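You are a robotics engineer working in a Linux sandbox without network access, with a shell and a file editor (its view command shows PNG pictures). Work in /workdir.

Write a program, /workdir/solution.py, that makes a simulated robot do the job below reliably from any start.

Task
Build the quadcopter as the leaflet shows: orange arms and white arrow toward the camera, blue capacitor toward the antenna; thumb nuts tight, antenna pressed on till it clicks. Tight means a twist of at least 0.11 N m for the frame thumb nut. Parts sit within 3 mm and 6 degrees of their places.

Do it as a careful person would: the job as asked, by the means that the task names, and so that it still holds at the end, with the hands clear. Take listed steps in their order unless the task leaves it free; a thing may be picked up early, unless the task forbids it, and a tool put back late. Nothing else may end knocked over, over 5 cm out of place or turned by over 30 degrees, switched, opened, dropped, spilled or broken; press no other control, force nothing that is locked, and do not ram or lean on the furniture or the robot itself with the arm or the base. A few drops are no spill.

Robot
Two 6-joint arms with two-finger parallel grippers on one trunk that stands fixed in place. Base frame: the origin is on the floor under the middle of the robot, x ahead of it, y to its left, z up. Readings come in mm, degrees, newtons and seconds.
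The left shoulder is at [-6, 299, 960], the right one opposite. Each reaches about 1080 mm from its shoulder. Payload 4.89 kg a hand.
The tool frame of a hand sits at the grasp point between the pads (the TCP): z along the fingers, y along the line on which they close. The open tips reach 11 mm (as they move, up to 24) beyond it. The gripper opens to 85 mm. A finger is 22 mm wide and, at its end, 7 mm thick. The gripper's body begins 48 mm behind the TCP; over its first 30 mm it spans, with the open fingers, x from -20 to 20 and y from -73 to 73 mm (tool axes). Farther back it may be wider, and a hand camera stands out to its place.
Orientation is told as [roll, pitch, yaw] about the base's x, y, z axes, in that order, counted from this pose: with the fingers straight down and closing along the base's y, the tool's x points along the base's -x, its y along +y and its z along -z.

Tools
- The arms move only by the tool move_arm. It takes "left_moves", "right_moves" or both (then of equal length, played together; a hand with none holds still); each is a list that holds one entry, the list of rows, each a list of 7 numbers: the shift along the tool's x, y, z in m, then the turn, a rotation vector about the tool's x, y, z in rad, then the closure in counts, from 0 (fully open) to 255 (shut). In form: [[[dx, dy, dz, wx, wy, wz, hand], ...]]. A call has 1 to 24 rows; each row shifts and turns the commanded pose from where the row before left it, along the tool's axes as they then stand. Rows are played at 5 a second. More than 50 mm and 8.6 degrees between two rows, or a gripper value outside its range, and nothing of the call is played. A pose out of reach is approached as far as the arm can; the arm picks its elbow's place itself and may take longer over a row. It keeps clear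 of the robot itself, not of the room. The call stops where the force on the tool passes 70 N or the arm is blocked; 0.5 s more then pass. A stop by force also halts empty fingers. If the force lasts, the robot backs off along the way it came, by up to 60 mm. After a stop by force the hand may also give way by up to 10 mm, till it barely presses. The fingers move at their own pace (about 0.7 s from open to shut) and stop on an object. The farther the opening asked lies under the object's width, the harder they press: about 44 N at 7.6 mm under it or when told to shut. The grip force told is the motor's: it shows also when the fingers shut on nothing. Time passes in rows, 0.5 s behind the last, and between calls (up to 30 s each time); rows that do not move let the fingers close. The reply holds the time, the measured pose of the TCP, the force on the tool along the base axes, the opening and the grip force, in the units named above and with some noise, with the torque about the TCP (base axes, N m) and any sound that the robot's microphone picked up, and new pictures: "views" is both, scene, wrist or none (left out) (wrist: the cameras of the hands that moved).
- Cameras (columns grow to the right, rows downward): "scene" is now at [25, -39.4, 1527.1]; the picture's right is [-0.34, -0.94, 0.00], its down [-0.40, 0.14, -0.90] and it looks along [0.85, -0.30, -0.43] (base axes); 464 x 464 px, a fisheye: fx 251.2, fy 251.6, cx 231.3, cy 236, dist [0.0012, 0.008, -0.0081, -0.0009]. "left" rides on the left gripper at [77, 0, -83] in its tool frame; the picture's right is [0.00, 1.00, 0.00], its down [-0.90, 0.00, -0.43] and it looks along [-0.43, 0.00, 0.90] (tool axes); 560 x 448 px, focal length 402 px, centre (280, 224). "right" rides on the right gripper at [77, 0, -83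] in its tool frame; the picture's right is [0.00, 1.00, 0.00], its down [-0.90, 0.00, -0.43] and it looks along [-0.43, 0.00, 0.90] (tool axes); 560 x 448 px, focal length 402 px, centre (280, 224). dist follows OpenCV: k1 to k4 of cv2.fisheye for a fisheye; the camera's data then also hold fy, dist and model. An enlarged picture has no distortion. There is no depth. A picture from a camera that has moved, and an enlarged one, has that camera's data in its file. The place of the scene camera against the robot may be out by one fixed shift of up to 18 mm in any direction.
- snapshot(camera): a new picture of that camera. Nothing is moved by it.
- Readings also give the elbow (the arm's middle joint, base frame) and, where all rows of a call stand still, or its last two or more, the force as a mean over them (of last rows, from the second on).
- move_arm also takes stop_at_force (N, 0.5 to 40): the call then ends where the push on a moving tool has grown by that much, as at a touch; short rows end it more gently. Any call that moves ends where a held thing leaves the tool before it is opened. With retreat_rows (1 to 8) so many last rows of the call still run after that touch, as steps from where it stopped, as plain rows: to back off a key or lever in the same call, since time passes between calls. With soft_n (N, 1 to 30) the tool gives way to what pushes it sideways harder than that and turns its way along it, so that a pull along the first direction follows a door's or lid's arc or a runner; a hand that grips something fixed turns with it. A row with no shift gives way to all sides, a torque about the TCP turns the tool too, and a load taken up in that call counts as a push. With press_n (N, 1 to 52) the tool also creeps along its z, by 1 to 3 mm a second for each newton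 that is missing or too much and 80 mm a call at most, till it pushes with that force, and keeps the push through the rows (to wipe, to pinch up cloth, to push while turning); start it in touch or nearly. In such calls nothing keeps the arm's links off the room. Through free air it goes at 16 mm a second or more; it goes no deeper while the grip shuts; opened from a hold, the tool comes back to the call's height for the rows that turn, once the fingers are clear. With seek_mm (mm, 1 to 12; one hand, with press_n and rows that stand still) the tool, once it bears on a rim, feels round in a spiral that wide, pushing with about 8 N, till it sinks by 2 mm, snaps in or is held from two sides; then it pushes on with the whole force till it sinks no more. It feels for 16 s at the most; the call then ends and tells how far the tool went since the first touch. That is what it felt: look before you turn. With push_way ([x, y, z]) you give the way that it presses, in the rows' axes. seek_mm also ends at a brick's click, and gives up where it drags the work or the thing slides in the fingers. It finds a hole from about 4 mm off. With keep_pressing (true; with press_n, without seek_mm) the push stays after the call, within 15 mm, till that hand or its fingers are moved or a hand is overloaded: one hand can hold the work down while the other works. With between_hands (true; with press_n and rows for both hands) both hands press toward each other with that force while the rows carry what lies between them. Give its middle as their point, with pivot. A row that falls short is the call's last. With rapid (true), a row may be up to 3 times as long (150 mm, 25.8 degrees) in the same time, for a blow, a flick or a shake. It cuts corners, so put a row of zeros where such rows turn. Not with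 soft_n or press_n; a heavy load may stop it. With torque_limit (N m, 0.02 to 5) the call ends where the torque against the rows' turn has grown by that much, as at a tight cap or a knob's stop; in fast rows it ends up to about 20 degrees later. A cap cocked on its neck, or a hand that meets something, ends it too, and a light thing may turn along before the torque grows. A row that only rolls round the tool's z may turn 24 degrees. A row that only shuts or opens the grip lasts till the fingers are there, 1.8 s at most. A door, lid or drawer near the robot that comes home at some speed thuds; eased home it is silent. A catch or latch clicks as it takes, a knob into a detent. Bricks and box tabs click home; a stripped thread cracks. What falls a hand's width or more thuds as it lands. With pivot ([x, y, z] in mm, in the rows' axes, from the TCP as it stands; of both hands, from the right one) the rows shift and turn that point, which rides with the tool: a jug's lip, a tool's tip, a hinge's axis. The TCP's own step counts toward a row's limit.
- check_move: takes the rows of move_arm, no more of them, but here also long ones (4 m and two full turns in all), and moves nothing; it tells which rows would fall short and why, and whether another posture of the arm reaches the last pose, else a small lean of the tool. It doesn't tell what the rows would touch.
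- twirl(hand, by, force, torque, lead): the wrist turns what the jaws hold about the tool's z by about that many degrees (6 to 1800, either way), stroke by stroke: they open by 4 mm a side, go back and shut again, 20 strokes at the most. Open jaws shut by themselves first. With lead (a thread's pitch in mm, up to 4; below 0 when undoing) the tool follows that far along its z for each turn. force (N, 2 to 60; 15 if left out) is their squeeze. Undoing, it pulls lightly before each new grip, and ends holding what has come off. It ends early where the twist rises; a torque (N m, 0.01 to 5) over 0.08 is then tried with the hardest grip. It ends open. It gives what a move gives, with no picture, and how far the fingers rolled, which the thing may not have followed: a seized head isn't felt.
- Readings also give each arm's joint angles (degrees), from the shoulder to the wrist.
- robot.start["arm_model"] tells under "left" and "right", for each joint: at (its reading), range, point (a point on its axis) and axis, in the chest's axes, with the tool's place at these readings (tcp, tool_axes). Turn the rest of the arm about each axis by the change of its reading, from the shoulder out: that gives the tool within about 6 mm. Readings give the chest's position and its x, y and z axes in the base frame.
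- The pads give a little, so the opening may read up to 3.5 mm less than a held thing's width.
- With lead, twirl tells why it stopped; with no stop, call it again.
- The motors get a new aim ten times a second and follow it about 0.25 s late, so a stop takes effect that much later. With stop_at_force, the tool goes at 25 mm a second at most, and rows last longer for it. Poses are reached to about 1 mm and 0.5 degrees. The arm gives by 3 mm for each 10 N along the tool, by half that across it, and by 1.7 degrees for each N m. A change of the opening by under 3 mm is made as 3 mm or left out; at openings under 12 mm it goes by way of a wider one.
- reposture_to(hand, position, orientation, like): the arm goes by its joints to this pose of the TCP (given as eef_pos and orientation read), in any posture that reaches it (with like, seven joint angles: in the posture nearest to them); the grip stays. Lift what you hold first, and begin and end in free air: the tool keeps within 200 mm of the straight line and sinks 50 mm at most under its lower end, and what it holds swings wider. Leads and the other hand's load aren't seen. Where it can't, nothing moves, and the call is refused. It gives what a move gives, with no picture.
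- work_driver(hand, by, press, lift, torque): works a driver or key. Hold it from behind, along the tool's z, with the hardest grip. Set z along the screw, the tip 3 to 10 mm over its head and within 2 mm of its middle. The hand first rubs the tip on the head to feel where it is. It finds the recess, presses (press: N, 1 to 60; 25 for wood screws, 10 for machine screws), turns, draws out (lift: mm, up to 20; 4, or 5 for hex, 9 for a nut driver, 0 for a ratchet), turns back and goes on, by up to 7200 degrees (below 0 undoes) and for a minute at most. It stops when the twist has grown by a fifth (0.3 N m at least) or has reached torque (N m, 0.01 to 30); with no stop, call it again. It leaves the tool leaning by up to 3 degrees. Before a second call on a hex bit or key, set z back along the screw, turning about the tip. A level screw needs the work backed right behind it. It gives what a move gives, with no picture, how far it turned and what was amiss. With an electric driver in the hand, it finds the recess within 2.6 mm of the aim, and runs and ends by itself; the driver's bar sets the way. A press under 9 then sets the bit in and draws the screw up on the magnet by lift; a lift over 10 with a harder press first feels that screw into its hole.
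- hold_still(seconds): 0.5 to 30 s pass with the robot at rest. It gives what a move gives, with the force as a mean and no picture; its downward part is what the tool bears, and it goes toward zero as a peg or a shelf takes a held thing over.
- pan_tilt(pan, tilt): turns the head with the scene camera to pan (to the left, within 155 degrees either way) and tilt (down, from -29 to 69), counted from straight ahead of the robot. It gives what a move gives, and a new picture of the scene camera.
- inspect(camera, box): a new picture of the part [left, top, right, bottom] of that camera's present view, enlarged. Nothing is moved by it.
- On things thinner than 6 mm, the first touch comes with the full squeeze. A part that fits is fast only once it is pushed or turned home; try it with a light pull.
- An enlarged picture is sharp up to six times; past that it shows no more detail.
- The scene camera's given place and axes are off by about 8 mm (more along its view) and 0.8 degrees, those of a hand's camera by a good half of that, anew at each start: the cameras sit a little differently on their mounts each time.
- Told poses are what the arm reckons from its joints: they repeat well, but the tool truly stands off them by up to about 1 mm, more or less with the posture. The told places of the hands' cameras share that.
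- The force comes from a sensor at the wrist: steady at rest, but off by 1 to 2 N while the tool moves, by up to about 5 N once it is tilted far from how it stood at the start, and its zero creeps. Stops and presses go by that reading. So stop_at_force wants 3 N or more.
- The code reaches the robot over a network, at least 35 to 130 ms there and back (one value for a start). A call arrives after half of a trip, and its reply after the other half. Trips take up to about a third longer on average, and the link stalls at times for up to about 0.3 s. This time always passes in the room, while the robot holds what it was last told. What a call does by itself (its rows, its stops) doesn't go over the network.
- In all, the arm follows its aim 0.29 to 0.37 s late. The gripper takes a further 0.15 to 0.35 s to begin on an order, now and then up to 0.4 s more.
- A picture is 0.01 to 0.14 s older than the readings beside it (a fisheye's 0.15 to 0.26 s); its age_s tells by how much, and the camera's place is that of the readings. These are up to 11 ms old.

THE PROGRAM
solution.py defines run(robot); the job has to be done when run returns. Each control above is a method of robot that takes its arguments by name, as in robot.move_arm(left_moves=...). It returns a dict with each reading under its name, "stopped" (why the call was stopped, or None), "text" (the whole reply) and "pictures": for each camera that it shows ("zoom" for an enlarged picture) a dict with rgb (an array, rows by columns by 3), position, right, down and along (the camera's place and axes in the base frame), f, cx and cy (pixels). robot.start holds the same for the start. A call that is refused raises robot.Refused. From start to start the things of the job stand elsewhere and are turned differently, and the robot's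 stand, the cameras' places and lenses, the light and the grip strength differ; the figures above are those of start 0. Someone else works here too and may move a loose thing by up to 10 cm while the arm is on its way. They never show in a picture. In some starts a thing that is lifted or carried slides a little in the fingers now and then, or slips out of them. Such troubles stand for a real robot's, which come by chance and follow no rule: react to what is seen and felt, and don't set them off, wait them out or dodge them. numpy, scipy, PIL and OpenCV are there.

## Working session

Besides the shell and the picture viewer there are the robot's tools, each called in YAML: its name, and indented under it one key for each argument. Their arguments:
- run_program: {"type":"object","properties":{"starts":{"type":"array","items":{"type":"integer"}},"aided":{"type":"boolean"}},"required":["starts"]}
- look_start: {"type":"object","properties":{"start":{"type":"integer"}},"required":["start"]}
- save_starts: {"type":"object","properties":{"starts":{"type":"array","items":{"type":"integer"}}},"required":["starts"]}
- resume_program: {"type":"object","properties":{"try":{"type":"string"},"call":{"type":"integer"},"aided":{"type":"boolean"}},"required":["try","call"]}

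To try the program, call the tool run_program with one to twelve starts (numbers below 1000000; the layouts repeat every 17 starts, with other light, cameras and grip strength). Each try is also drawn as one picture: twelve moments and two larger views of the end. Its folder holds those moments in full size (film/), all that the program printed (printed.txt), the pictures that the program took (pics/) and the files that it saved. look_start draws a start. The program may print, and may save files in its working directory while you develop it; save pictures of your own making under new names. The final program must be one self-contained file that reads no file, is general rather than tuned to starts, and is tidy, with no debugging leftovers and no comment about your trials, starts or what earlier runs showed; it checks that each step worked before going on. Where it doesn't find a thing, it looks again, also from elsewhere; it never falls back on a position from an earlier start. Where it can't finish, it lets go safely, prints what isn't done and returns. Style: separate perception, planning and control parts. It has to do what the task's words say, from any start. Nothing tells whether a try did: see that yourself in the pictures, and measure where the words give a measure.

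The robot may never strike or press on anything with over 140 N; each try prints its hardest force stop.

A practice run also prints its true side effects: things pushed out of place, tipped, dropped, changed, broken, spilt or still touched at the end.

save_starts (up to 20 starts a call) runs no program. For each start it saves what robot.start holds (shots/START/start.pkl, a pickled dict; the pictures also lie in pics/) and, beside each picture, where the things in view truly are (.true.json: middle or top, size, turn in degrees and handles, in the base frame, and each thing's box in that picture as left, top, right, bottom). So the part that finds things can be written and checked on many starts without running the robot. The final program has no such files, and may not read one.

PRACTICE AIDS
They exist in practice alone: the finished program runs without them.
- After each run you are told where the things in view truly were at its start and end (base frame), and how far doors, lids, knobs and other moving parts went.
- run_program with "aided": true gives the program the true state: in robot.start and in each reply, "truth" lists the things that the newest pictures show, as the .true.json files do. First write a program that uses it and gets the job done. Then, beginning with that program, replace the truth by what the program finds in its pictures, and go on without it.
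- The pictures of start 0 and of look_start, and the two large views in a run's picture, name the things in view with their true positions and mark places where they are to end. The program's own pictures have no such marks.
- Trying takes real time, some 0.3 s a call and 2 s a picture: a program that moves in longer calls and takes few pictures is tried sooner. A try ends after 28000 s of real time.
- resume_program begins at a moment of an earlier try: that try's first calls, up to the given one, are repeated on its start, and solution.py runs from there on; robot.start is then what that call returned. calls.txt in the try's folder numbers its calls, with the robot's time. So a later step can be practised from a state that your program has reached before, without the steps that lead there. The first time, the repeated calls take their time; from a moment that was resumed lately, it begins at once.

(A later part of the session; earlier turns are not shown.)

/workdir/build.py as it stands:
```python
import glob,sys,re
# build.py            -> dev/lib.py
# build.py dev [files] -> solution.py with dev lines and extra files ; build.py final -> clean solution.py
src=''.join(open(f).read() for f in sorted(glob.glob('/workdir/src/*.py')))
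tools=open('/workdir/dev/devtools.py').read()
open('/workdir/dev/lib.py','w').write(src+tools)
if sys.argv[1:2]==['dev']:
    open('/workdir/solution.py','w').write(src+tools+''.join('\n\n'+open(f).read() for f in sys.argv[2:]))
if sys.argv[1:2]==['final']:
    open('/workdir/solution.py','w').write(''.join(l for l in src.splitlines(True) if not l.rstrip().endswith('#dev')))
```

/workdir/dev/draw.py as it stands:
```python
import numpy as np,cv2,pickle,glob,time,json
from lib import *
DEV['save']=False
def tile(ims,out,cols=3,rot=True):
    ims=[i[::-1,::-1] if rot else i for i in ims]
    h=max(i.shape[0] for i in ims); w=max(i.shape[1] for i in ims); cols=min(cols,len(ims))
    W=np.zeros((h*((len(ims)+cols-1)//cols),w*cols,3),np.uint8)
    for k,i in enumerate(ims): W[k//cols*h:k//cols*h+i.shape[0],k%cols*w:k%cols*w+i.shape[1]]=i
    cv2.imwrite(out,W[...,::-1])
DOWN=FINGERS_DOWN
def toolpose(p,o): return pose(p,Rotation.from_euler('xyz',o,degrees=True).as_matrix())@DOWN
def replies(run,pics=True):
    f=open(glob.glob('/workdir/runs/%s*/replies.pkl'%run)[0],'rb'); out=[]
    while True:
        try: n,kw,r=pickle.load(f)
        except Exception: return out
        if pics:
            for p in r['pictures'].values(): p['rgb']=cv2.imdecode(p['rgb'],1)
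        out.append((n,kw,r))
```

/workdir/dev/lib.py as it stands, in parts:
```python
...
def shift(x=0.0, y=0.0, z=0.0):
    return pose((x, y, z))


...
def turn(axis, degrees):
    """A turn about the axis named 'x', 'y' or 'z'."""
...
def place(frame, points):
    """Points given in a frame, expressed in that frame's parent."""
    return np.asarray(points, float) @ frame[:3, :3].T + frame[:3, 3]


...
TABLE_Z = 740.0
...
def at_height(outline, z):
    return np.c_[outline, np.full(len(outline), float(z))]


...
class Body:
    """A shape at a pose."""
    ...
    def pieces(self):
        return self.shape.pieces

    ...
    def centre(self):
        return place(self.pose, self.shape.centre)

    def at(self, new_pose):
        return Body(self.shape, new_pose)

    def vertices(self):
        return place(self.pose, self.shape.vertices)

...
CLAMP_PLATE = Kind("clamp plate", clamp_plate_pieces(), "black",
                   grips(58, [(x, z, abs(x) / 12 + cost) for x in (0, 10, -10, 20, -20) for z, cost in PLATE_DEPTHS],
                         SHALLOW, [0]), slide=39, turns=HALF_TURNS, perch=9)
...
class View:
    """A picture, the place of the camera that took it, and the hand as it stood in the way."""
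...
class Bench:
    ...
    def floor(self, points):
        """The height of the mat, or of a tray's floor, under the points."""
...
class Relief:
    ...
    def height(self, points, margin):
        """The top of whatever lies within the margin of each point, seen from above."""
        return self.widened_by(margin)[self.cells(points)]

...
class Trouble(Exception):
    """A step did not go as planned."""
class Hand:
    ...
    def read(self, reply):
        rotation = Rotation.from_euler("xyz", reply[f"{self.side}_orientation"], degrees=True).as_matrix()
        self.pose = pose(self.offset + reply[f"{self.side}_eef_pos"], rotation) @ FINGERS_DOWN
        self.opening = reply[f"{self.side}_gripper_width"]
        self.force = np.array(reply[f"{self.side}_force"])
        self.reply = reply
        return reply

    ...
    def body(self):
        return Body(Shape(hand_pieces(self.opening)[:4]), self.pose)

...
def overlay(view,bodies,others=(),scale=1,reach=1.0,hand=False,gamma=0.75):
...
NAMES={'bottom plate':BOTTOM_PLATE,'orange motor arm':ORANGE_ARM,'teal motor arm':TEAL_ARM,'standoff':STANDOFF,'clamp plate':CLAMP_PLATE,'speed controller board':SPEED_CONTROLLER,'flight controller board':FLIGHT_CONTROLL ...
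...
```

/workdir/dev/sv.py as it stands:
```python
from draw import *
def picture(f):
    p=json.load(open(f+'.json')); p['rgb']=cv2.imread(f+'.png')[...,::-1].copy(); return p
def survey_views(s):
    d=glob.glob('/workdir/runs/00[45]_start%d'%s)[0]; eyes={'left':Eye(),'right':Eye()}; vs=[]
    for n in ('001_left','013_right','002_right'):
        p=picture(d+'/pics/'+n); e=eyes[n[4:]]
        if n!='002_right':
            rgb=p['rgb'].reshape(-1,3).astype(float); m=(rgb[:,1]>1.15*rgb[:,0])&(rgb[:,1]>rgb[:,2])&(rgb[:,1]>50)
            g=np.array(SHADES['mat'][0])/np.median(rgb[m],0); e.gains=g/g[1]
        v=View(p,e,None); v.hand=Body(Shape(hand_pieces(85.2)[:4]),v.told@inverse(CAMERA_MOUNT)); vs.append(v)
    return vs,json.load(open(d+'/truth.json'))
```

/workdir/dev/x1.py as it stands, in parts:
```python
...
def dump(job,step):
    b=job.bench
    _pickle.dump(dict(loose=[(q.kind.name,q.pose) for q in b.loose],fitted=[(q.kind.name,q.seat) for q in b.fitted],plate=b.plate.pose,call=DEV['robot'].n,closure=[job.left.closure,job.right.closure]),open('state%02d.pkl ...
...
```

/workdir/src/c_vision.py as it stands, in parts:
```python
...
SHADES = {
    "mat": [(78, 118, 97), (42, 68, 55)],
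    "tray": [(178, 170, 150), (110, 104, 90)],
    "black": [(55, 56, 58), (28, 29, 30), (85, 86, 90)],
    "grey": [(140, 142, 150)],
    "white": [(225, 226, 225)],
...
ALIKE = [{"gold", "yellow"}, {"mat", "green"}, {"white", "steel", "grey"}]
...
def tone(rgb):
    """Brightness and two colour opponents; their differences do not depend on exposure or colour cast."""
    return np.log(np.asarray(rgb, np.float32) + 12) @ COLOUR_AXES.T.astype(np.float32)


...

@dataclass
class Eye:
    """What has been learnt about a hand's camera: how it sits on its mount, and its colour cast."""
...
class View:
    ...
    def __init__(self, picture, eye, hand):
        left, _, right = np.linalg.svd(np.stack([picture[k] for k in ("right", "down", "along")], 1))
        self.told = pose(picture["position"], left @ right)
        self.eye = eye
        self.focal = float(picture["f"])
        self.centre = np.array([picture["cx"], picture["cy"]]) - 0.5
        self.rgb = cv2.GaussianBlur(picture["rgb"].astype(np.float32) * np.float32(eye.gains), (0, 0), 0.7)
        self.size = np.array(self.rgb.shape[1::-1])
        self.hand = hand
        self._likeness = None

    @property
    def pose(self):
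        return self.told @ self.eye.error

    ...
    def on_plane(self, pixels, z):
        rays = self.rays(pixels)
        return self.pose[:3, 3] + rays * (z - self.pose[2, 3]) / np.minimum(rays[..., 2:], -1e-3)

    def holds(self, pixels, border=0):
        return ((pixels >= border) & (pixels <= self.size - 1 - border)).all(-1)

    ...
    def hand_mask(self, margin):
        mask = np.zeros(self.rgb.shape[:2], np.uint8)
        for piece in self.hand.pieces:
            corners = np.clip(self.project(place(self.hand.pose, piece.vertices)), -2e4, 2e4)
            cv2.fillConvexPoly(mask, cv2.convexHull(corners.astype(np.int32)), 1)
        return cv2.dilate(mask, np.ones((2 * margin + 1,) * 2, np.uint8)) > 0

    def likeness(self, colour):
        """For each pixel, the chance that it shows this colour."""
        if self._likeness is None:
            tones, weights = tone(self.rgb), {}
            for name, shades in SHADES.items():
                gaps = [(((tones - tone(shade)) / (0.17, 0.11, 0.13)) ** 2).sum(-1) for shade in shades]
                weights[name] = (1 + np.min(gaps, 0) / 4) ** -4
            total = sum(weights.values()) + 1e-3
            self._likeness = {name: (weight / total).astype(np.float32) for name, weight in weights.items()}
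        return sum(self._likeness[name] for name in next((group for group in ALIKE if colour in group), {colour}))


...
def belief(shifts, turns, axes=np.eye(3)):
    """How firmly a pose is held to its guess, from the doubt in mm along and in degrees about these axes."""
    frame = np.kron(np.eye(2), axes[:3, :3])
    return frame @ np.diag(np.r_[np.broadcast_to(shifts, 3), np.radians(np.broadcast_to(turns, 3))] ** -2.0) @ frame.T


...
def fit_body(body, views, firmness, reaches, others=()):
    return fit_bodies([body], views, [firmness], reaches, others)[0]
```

View /workdir/pics/a.png

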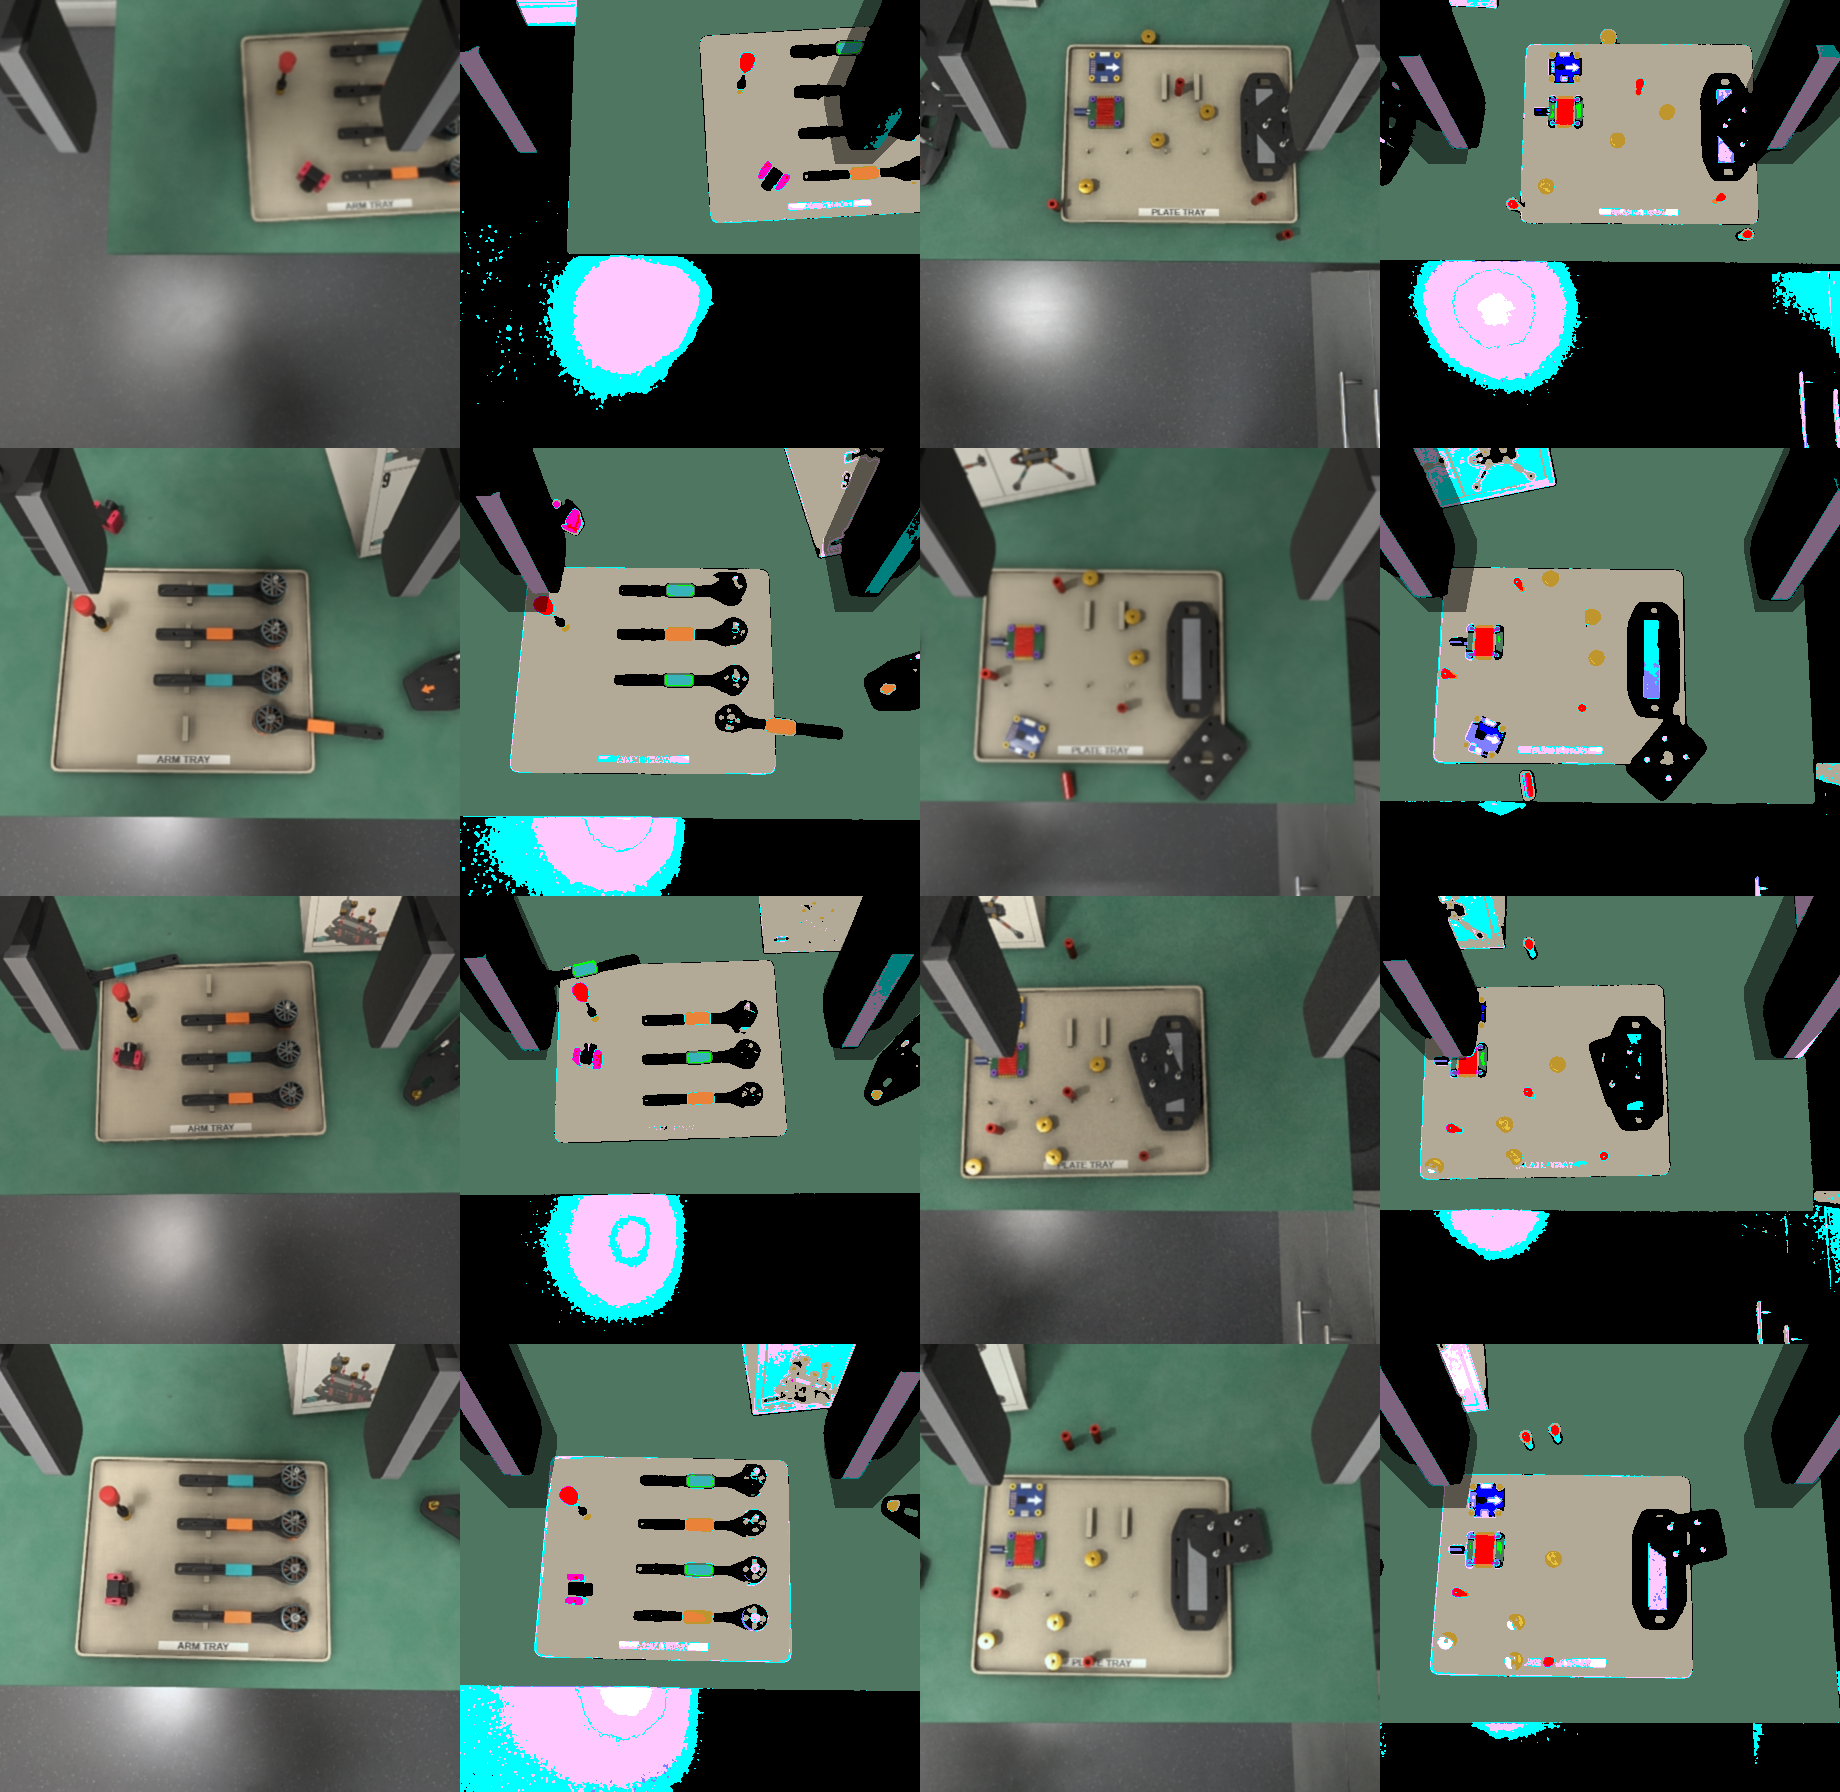

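```bash
cd /workdir && python3 - <<'E'
s=open('src/c_vision.py').read()
a=s.index('    def likeness(self, colour):'); b=s.index('@dataclass\nclass Contour')
s=s[:a].rstrip()+'\n\n\n'+s[b:]
s=s.replace("        self._likeness = None\n","")
open('src/c_vision.py','w').write(s)
E
cat > src/cc_finding.py <<'E'


COLOURS = list(SHADES)
BLANK, ANY = 255, 254       # in a sketch: nothing, and a piece of no certain colour


def colour_chances(rgb):
    """For each colour and pixel, the chance that the pixel shows that colour."""
    tones = tone(rgb) / np.float32((0.17, 0.11, 0.13))
    weights = []
    for shades in SHADES.values():
        gaps = [((tones - centre) ** 2).sum(-1) for centre in tone(shades) / np.float32((0.17, 0.11, 0.13))]
        weights.append((1 + np.min(gaps, 0) / 4) ** -4)
    chances = dict(zip(COLOURS, weights / (np.sum(weights, 0) + 1e-3)))
    return {name: sum(chances[other] for other in next((group for group in ALIKE if name in group), [name]))
            for name in COLOURS}


def evenly_exposed(rgb):
    """The picture, brightened or darkened till the mat and the trays have their usual shades."""
    sample = rgb[::6, ::6]
    chances = colour_chances(sample)
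    ratios = np.concatenate([sample[chances[name] > 0.8][:, 1] / SHADES[name][0][1] for name in ("mat", "tray")])
    return rgb / np.float32(np.percentile(ratios, 60)) if len(ratios) > 200 else rgb


def colour_gains(pictures):
    """The factors that take a camera's colour cast out, from the green of the mat in its pictures."""
    rgb = np.vstack([picture[::4, ::4].reshape(-1, 3) for picture in pictures]).astype(float)
    green = (rgb[:, 1] > 1.15 * rgb[:, 0]) & (rgb[:, 1] > rgb[:, 2]) & (rgb[:, 1] > 50)
    if green.sum() < 200:
        raise Trouble("the bench's mat is not in sight")
    gains = SHADES["mat"][0] / np.median(rgb[green], 0)
    return gains / gains[1]


@dataclass
class Match:
    """How well a body explains a view. All figures are shares of the body's area in the picture."""
    pose: np.ndarray
    gain: float         # how much more it explains than what was known before
    agreement: float    # what has its colours, less what shows the bare bench
    in_sight: float


class Sight:
    """A view sorted into colours at about a pixel per mm, and how much of it the known things explain."""

    def __init__(self, view, outline=None):
        self.view = view
        middle = view.on_plane(view.size / 2, TABLE_Z)
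        self.scale = float(np.clip(np.linalg.norm(middle - view.pose[:3, 3]) / view.focal / 0.7, 0.1, 1))
        rgb = cv2.resize(view.rgb, None, fx=self.scale, fy=self.scale, interpolation=cv2.INTER_AREA)
        self.chances = colour_chances(evenly_exposed(rgb))
        self.clear = cv2.resize(np.float32(~view.hand_mask(3)), rgb.shape[1::-1], interpolation=cv2.INTER_NEAREST)
        if outline is not None:
            pixels = np.stack(np.meshgrid(*map(np.arange, rgb.shape[1::-1])), -1)
            self.clear *= inset(outline, view.on_plane(self.to_view(pixels), TABLE_Z)) > 1
        self.bare = self.chances["mat"] + self.chances["tray"]
        self.explained = self.bare.copy()

    def to_view(self, pixels):
        return (pixels + 0.5) / self.scale - 0.5

    def project(self, points):
        return (self.view.project(points) + 0.5) * self.scale - 0.5

    def pixels_per_mm(self, point):
        return self.scale * self.view.focal / np.linalg.norm(point - self.view.pose[:3, 3])

    def sketch(self, body):
        """The body's colours as the view should show them, and the pixel of that picture's top left corner."""
        world = body.vertices()
        pixels = np.clip(self.project(world), -300, np.array(self.clear.shape[::-1]) + 300)
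        corner = np.floor(pixels.min(0)).astype(int)
        canvas = np.full((np.ceil(pixels.max(0)).astype(int) - corner + 1)[::-1], BLANK, np.uint8)
        points = np.int32((pixels - corner) * 8)
        starts = np.cumsum([0] + [len(piece.vertices) for piece in body.pieces])
        for k in np.argsort(np.maximum.reduceat(world[:, 2], starts[:-1]), kind="stable"):
            piece = body.pieces[k]
            number = COLOURS.index(piece.colour) if piece.colour in SHADES else ANY
            cv2.fillConvexPoly(canvas, cv2.convexHull(points[starts[k]:starts[k + 1]]), number, shift=3)
            for hole in piece.holes:
                if np.ptp(hole, axis=0).min() > 8:
                    rim = self.project(place(body.pose, at_height(hole, piece.high[2])))
                    cv2.fillConvexPoly(canvas, np.int32((rim - corner) * 8), BLANK, shift=3)
        return canvas, corner

    def claim(self, body):
        """Counts the body as known."""
        canvas, corner = self.sketch(body)
        canvas = cut_out(canvas, -corner, self.clear.shape, BLANK)
        for number in np.unique(canvas[canvas != BLANK]):
            area = cv2.dilate(np.uint8(canvas == number), np.ones((3, 3), np.uint8)) > 0
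            chance = 1.0 if number == ANY else self.chances[COLOURS[number]][area]
            self.explained[area] = np.maximum(self.explained[area], chance)

    def blank_out(self, body):
        canvas, corner = self.sketch(body)
        area = np.uint8(cut_out(canvas, -corner, self.clear.shape, BLANK) != BLANK)
        self.clear *= cv2.dilate(area, np.ones((7, 7), np.uint8)) == 0

    def match(self, body, reach=0.0):
        """The best match for the body when it is shifted along the bench by up to reach."""
        canvas, corner = self.sketch(body)
        span = int(reach * self.pixels_per_mm(body.centre))
        corner, size = corner - span, np.add(canvas.shape, 2 * span)
        clear, explained, bare = (cut_out(image, corner, size) for image in (self.clear, self.explained, self.bare))
        stencils = {COLOURS[n]: np.float32(canvas == n) for n in np.unique(canvas) if n < ANY}
        chances = {name: cut_out(self.chances[name], corner, size) for name in stencils}
        gains = sum(cv2.matchTemplate((chances[name] - explained) * clear, stencil, cv2.TM_CCORR)
                    for name, stencil in stencils.items())
        row, column = np.unravel_index(np.argmax(gains), np.shape(gains))
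        window = np.s_[row:row + canvas.shape[0], column:column + canvas.shape[1]]
        area = max((canvas < ANY).sum(), 1)
        agreement = sum((((chances[name] - bare) * clear)[window] * stencil).sum() for name, stencil in stencils.items())
        pixel = self.to_view(self.project(body.centre) + (column - span, row - span))
        moved = shift(*(self.view.on_plane(pixel, body.centre[2]) - body.centre)) @ body.pose if span else body.pose
        return Match(moved, gains[row, column] / area, agreement / area, clear[window][canvas < ANY].sum() / area)

    def patches(self, colour, height, least_area):
        """The middles and the radii of the unexplained patches of a colour, taken to lie at this height."""
        mask = np.uint8((self.chances[colour] - self.explained) * self.clear > 0.3)
        if colour == "black":
            mask = cv2.morphologyEx(mask, cv2.MORPH_OPEN, np.ones((5, 5), np.uint8))
        _, _, stats, middles = cv2.connectedComponentsWithStats(mask)
        for k in np.argsort(-stats[1:, cv2.CC_STAT_AREA]) + 1:
            point = self.view.on_plane(self.to_view(middles[k]), height)
            if stats[k, cv2.CC_STAT_AREA] / self.pixels_per_mm(point) ** 2 > least_area:
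                yield point, middles[k]


def cut_out(image, corner, size, fill=0):
    """The part of the image with this top left corner (column, row) and size (rows, columns)."""
    result = np.full(size, fill, image.dtype)
    low, high = np.maximum(corner[::-1], 0), np.minimum(corner[::-1] + size, image.shape)
    if (high > low).all():
        (top, left), (bottom, right) = low - corner[::-1], high - corner[::-1]
        result[top:bottom, left:right] = image[low[0]:high[0], low[1]:high[1]]
    return result


def inset(outline, points):
    """How far the points lie inside an outline, given as lines that have it on their negative side."""
    return -(np.asarray(points)[..., :2] @ outline[:, :2].T + outline[:, 2]).max(-1)
E
python3 build.py; cat > dev/t19.py <<'E'
# shades from labelled pixels
from sv import *
from scipy.cluster.vq import kmeans2
import collections
D=collections.defaultdict(list)
for s in range(17):
    vs,T=survey_views(s)
    for v in vs:
        S=Sight(v); rgb=evenly_exposed(v.rgb); seen=[]; cover=np.zeros(S.clear.shape,np.uint8)
        for t in T:
            k=NAMES.get(t['name'])
            if k is None or t['tilt']>3: continue
            b=Body(k,shift(*t['centre'])@turn('z',t['yaw'])@shift(*-k.centre))
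            if not v.holds(v.project(b.centre),30): continue
            m=S.match(b,8)
            if m.in_sight<0.9 or m.agreement<0.2: continue
            b=b.at(m.pose); f=fit_body(b,[v],belief((3,3,.3),(.1,.1,2)),(2,1)); b=b.at(f.pose)
            if f.support<0.6: continue
            c,co=S.sketch(b); c=cut_out(c,-co,S.clear.shape,BLANK)
            for n in np.unique(c):
                if n<ANY:
                    a=cv2.erode(np.uint8(c==n),np.ones((3,3),np.uint8))>0
                    D[(COLOURS[n],k.name)].append(rgb[a&(S.clear>0)])
pickle.dump(dict(D),open('/workdir/dev/shades.pkl','wb'))
for key in sorted(D):
    x=np.vstack(D[key]).astype(float)
    if len(x)<50: continue
    c,l=kmeans2(tone(x).astype(float)/(0.17,0.11,0.13),4,minit='++',seed=1)
    print(key,len(x),'own %.2f'%colour_chances(x.astype(np.float32))[key[0]].mean(),[(tuple(int(q) for q in np.median(x[l==i],0)),round((l==i).mean(),2).item()) for i in np.argsort(-np.bincount(l))])
E
time python3 dev/t19.py
```

```text
('black', 'antenna') 760 own 0.74 [((31, 28, 25), 0.53), ((48, 44, 36), 0.26), ((40, 33, 25), 0.13), ((60, 46, 23), 0.08)]
('black', 'bottom plate') 58406 own 0.93 [((42, 42, 41), 0.49), ((50, 50, 49), 0.36), ((66, 67, 65), 0.1), ((43, 48, 44), 0.05)]
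('black', 'nose camera') 4689 own 0.69 [((43, 40, 38), 0.76), ((61, 36, 37), 0.11), ((117, 47, 55), 0.09), ((141, 39, 52), 0.04)]
('black', 'orange motor arm') 24294 own 0.86 [((46, 44, 42), 0.5), ((32, 31, 30), 0.31), ((64, 61, 57), 0.15), ((60, 43, 34), 0.04)]
('black', 'teal motor arm') 29114 own 0.90 [((37, 36, 34), 0.41), ((48, 47, 45), 0.36), ((24, 24, 23), 0.16), ((69, 67, 60), 0.07)]
('crimson', 'nose camera') 1222 own 0.52 [((162, 70, 78), 0.38), ((107, 68, 60), 0.22), ((158, 53, 51), 0.2), ((99, 48, 46), 0.2)]
('gold', 'bottom plate') 649 own 0.83 [((146, 119, 61), 0.44), ((120, 93, 37), 0.29), ((87, 69, 35), 0.14), ((95, 70, 16), 0.12)]
('gold', 'thumb nut') 11225 own 0.91 [((149, 115, 37), 0.5), ((167, 135, 55), 0.28), ((126, 101, 51), 0.16), ((260, 246, 155), 0.06)]
('orange', 'bottom plate') 256 own 0.80 [((210, 121, 68), 0.4), ((208, 129, 77), 0.23), ((212, 118, 61), 0.22), ((209, 137, 93), 0.15)]
('orange', 'orange motor arm') 7637 own 0.92 [((206, 106, 49), 0.34), ((204, 110, 57), 0.3), ((213, 133, 78), 0.2), ((165, 93, 54), 0.16)]
('red', 'antenna') 2111 own 0.83 [((172, 56, 51), 0.63), ((148, 57, 49), 0.2), ((144, 67, 57), 0.1), ((139, 81, 69), 0.06)]
('red', 'standoff') 3710 own 0.68 [((118, 36, 27), 0.47), ((114, 49, 38), 0.31), ((85, 14, 9), 0.12), ((102, 61, 49), 0.1)]
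('steel', 'bottom plate') 638 own 0.73 [((149, 151, 143), 0.33), ((175, 176, 167), 0.33), ((197, 195, 185), 0.2), ((117, 123, 115), 0.14)]
('teal', 'teal motor arm') 8954 own 0.69 [((48, 135, 136), 0.49), ((57, 139, 140), 0.23), ((48, 111, 110), 0.15), ((63, 117, 114), 0.13)]
real	0m14.687s
user	0m14.623s
sys	0m0.255s
```

```bash
cd /workdir && cat > dev/t20.py <<'E'
from sv import *
for s in (0,2):
    vs,T=survey_views(s); v=vs[2]; S=Sight(v); bs=[]
    for t in T:
        k=NAMES.get(t['name'])
        if k is None: print(t['name'],t['centre']); continue
        b=Body(k,shift(*t['centre'])@turn('z',t['yaw'])@shift(*-k.centre))
        if not v.holds(v.project(b.centre),30): continue
        m=S.match(b,8); b=b.at(m.pose); f=fit_body(b,[v],belief((3,3,.3),(.1,.1,2)),(2,1)); bs.append(b.at(f.pose))
        print(k.name,t['tilt'],(b.centre-t['centre']).round(1),'%.2f %.2f %.2f'%(m.gain,m.agreement,m.in_sight),'%.2f'%f.support)
    if s==0: tile([overlay(v,bs,scale=3)],'/workdir/pics/a.png')
E
python3 dev/t20.py
```

```text
standoff 0 [2.2 4.4 0. ] 0.37 0.37 1.00 1.00
standoff 0 [5.7 1.  0. ] 0.19 0.19 1.00 1.00
standoff 0 [3.2 1.  0. ] 0.29 0.29 1.00 0.87
standoff 0 [5.5 1.  0. ] 0.23 0.23 1.00 1.00
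clamp plate 5 [ 3.2 -1.2  0. ] 0.88 0.88 1.00 0.45
speed controller 0 [5.9 4.7 0. ] 0.36 0.36 1.00 0.47
top plate 0 [ 4.6 -0.2  0. ] 0.73 0.73 0.90 0.53
thumb nut 0 [3.4 4.5 0. ] 0.72 0.72 1.00 0.89
thumb nut 0 [5.9 1.1 0. ] 0.74 0.74 1.00 0.94
flight controller 0 [7.3 4.8 0. ] 0.55 0.55 1.00 0.44
thumb nut 0 [7.7 3.6 0. ] 0.57 0.57 1.00 1.00
thumb nut 0 [7.5 2.3 0. ] 0.72 0.72 1.00 0.89
quadcopter leaflet [1135.0, -231.0, 873.0]
standoff 0 [-6.5  5.3  0. ] 0.35 0.35 1.00 0.87
standoff 0 [-1.1  2.2  0. ] 0.13 0.13 1.00 0.37
clamp plate 4 [-3.5  2.2  0. ] 0.84 0.84 1.00 0.41
speed controller 0 [-3.5  4.5  0. ] 0.35 0.35 1.00 0.48
flight controller 0 [-1.2  4.6  0. ] 0.51 0.51 1.00 0.44
top plate 0 [-4.6  0.1  0. ] 0.82 0.82 1.00 0.46
thumb nut 0 [-5.5  5.4  0. ] 0.32 0.32 1.00 0.58
thumb nut 0 [-5.5  3.3  0. ] 0.77 0.77 1.00 1.00
arm tray [811.0, 85.0, 747.0]
standoff 0 [-2.4  0.1  0. ] 0.27 0.27 1.00 1.00
standoff 0 [-2.3  1.2  0. ] 0.19 0.19 1.00 1.00
thumb nut 0 [1.3 2.4 0. ] 0.66 0.66 1.00 0.89
```

```bash
cd /workdir && python3 - <<'E'
s=open('dev/t19.py').read()
s=s.replace("if f.support<0.6: continue","if f.support<0.3: continue").replace("m.agreement<0.2","m.agreement<0.1")
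s=s.replace("    for v in vs:\n","""    d=glob.glob('/workdir/runs/00[45]_start%d'%s)[0]
    for f in sorted(glob.glob(d+'/pics/*zoom.png')):
        p=picture(f[:-4]); o=vs[0] if p['position'][1]>-100 else vs[2]; vs.append(View(p,o.eye,o.hand))
    for v in vs:
""").replace("rgb=evenly_exposed(v.rgb)","rgb=evenly_exposed(cv2.resize(v.rgb,None,fx=S.scale,fy=S.scale,interpolation=cv2.INTER_AREA))").replace("cover=np.zeros(S.clear.shape,np.uint8)","cl=[t for t in T if t['name']=='clamp plate']")
s=s.replace("            m=S.match(b,8)","            if k is not CLAMP_PLATE and cl and np.linalg.norm(np.subtract(cl[0]['centre'],t['centre']))<75: continue\n            m=S.match(b,8)")
s=s.replace("    if len(x)<50","    if len(x)<50 or key[0]=='black' and 'arm' in key[1]")
open('dev/t19.py','w').write(s)
E
time python3 dev/t19.py
```

```text
('black', 'antenna') 3584 own 0.80 [((28, 26, 23), 0.47), ((41, 38, 33), 0.36), ((46, 38, 27), 0.1), ((70, 56, 28), 0.07)]
('black', 'bottom plate') 95217 own 0.90 [((46, 46, 45), 0.73), ((66, 66, 65), 0.23), ((45, 51, 47), 0.04), ((56, 45, 38), 0.01)]
('black', 'clamp plate') 110790 own 0.92 [((48, 48, 47), 0.54), ((54, 55, 53), 0.24), ((41, 42, 41), 0.19), ((124, 124, 124), 0.03)]
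('black', 'flight controller') 3996 own 0.84 [((41, 41, 41), 0.51), ((38, 41, 50), 0.24), ((38, 44, 64), 0.17), ((66, 66, 67), 0.08)]
('black', 'nose camera') 25797 own 0.70 [((44, 42, 40), 0.78), ((60, 36, 37), 0.08), ((134, 50, 58), 0.08), ((161, 46, 60), 0.05)]
('black', 'top plate') 71003 own 0.93 [((49, 49, 48), 0.52), ((43, 43, 42), 0.37), ((62, 61, 59), 0.09), ((24, 22, 19), 0.02)]
('blue', 'flight controller') 24094 own 0.87 [((55, 74, 124), 0.59), ((66, 80, 125), 0.3), ((71, 76, 98), 0.07), ((140, 146, 168), 0.05)]
('blue', 'speed controller') 7675 own 0.28 [((55, 63, 92), 0.43), ((90, 97, 123), 0.26), ((58, 61, 76), 0.19), ((84, 85, 91), 0.12)]
('crimson', 'nose camera') 9030 own 0.51 [((160, 63, 74), 0.38), ((98, 58, 52), 0.34), ((166, 50, 66), 0.24), ((173, 55, 50), 0.04)]
('gold', 'antenna') 450 own 0.61 [((105, 80, 38), 0.33), ((104, 81, 44), 0.28), ((105, 78, 32), 0.21), ((107, 87, 55), 0.19)]
('gold', 'bottom plate') 1049 own 0.79 [((152, 127, 65), 0.39), ((121, 95, 42), 0.39), ((100, 73, 19), 0.16), ((129, 129, 110), 0.06)]
('gold', 'thumb nut') 46805 own 0.87 [((170, 132, 42), 0.6), ((128, 102, 46), 0.17), ((234, 205, 91), 0.13), ((245, 242, 197), 0.1)]
('green', 'speed controller') 19993 own 0.91 [((45, 88, 60), 0.37), ((54, 93, 66), 0.35), ((61, 88, 66), 0.2), ((86, 103, 88), 0.08)]
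('grey', 'top plate') 28867 own 0.80 [((135, 138, 138), 0.39), ((143, 144, 145), 0.32), ((125, 126, 127), 0.29), ((45, 45, 44), 0.0)]
('orange', 'bottom plate') 430 own 0.64 [((213, 125, 71), 0.32), ((214, 135, 85), 0.3), ((200, 138, 96), 0.22), ((212, 119, 61), 0.17)]
('orange', 'orange motor arm') 39871 own 0.95 [((218, 112, 53), 0.39), ((213, 115, 59), 0.39), ((208, 126, 73), 0.18), ((132, 74, 44), 0.04)]
('purple', 'speed controller') 994 own 0.55 [((113, 81, 162), 0.49), ((82, 59, 122), 0.29), ((69, 63, 102), 0.15), ((77, 42, 88), 0.08)]
('red', 'antenna') 9486 own 0.86 [((172, 55, 50), 0.65), ((146, 54, 46), 0.19), ((141, 63, 53), 0.11), ((141, 82, 69), 0.05)]
('red', 'speed controller') 37049 own 0.94 [((198, 48, 38), 0.47), ((163, 32, 24), 0.4), ((150, 53, 39), 0.11), ((48, 46, 43), 0.02)]
('red', 'standoff') 41193 own 0.58 [((127, 29, 21), 0.33), ((82, 39, 30), 0.26), ((132, 44, 34), 0.26), ((72, 57, 46), 0.15)]
('steel', 'bottom plate') 1022 own 0.72 [((152, 155, 148), 0.44), ((184, 185, 177), 0.34), ((124, 128, 122), 0.19), ((85, 103, 90), 0.04)]
('steel', 'clamp plate') 127 own 0.71 [((179, 179, 172), 0.32), ((207, 208, 199), 0.28), ((145, 143, 136), 0.24), ((110, 109, 102), 0.15)]
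('teal', 'teal motor arm') 42672 own 0.81 [((51, 137, 138), 0.43), ((49, 149, 150), 0.39), ((54, 118, 117), 0.13), ((55, 96, 92), 0.04)]
('white', 'flight controller') 5070 own 0.84 [((236, 241, 237), 0.51), ((230, 229, 210), 0.37), ((173, 173, 167), 0.08), ((48, 49, 45), 0.03)]
('yellow', 'flight controller') 1070 own 0.89 [((187, 158, 72), 0.42), ((193, 159, 59), 0.33), ((153, 130, 77), 0.22), ((155, 158, 156), 0.02)]
real	0m40.319s
user	0m40.594s
sys	0m0.401s
```

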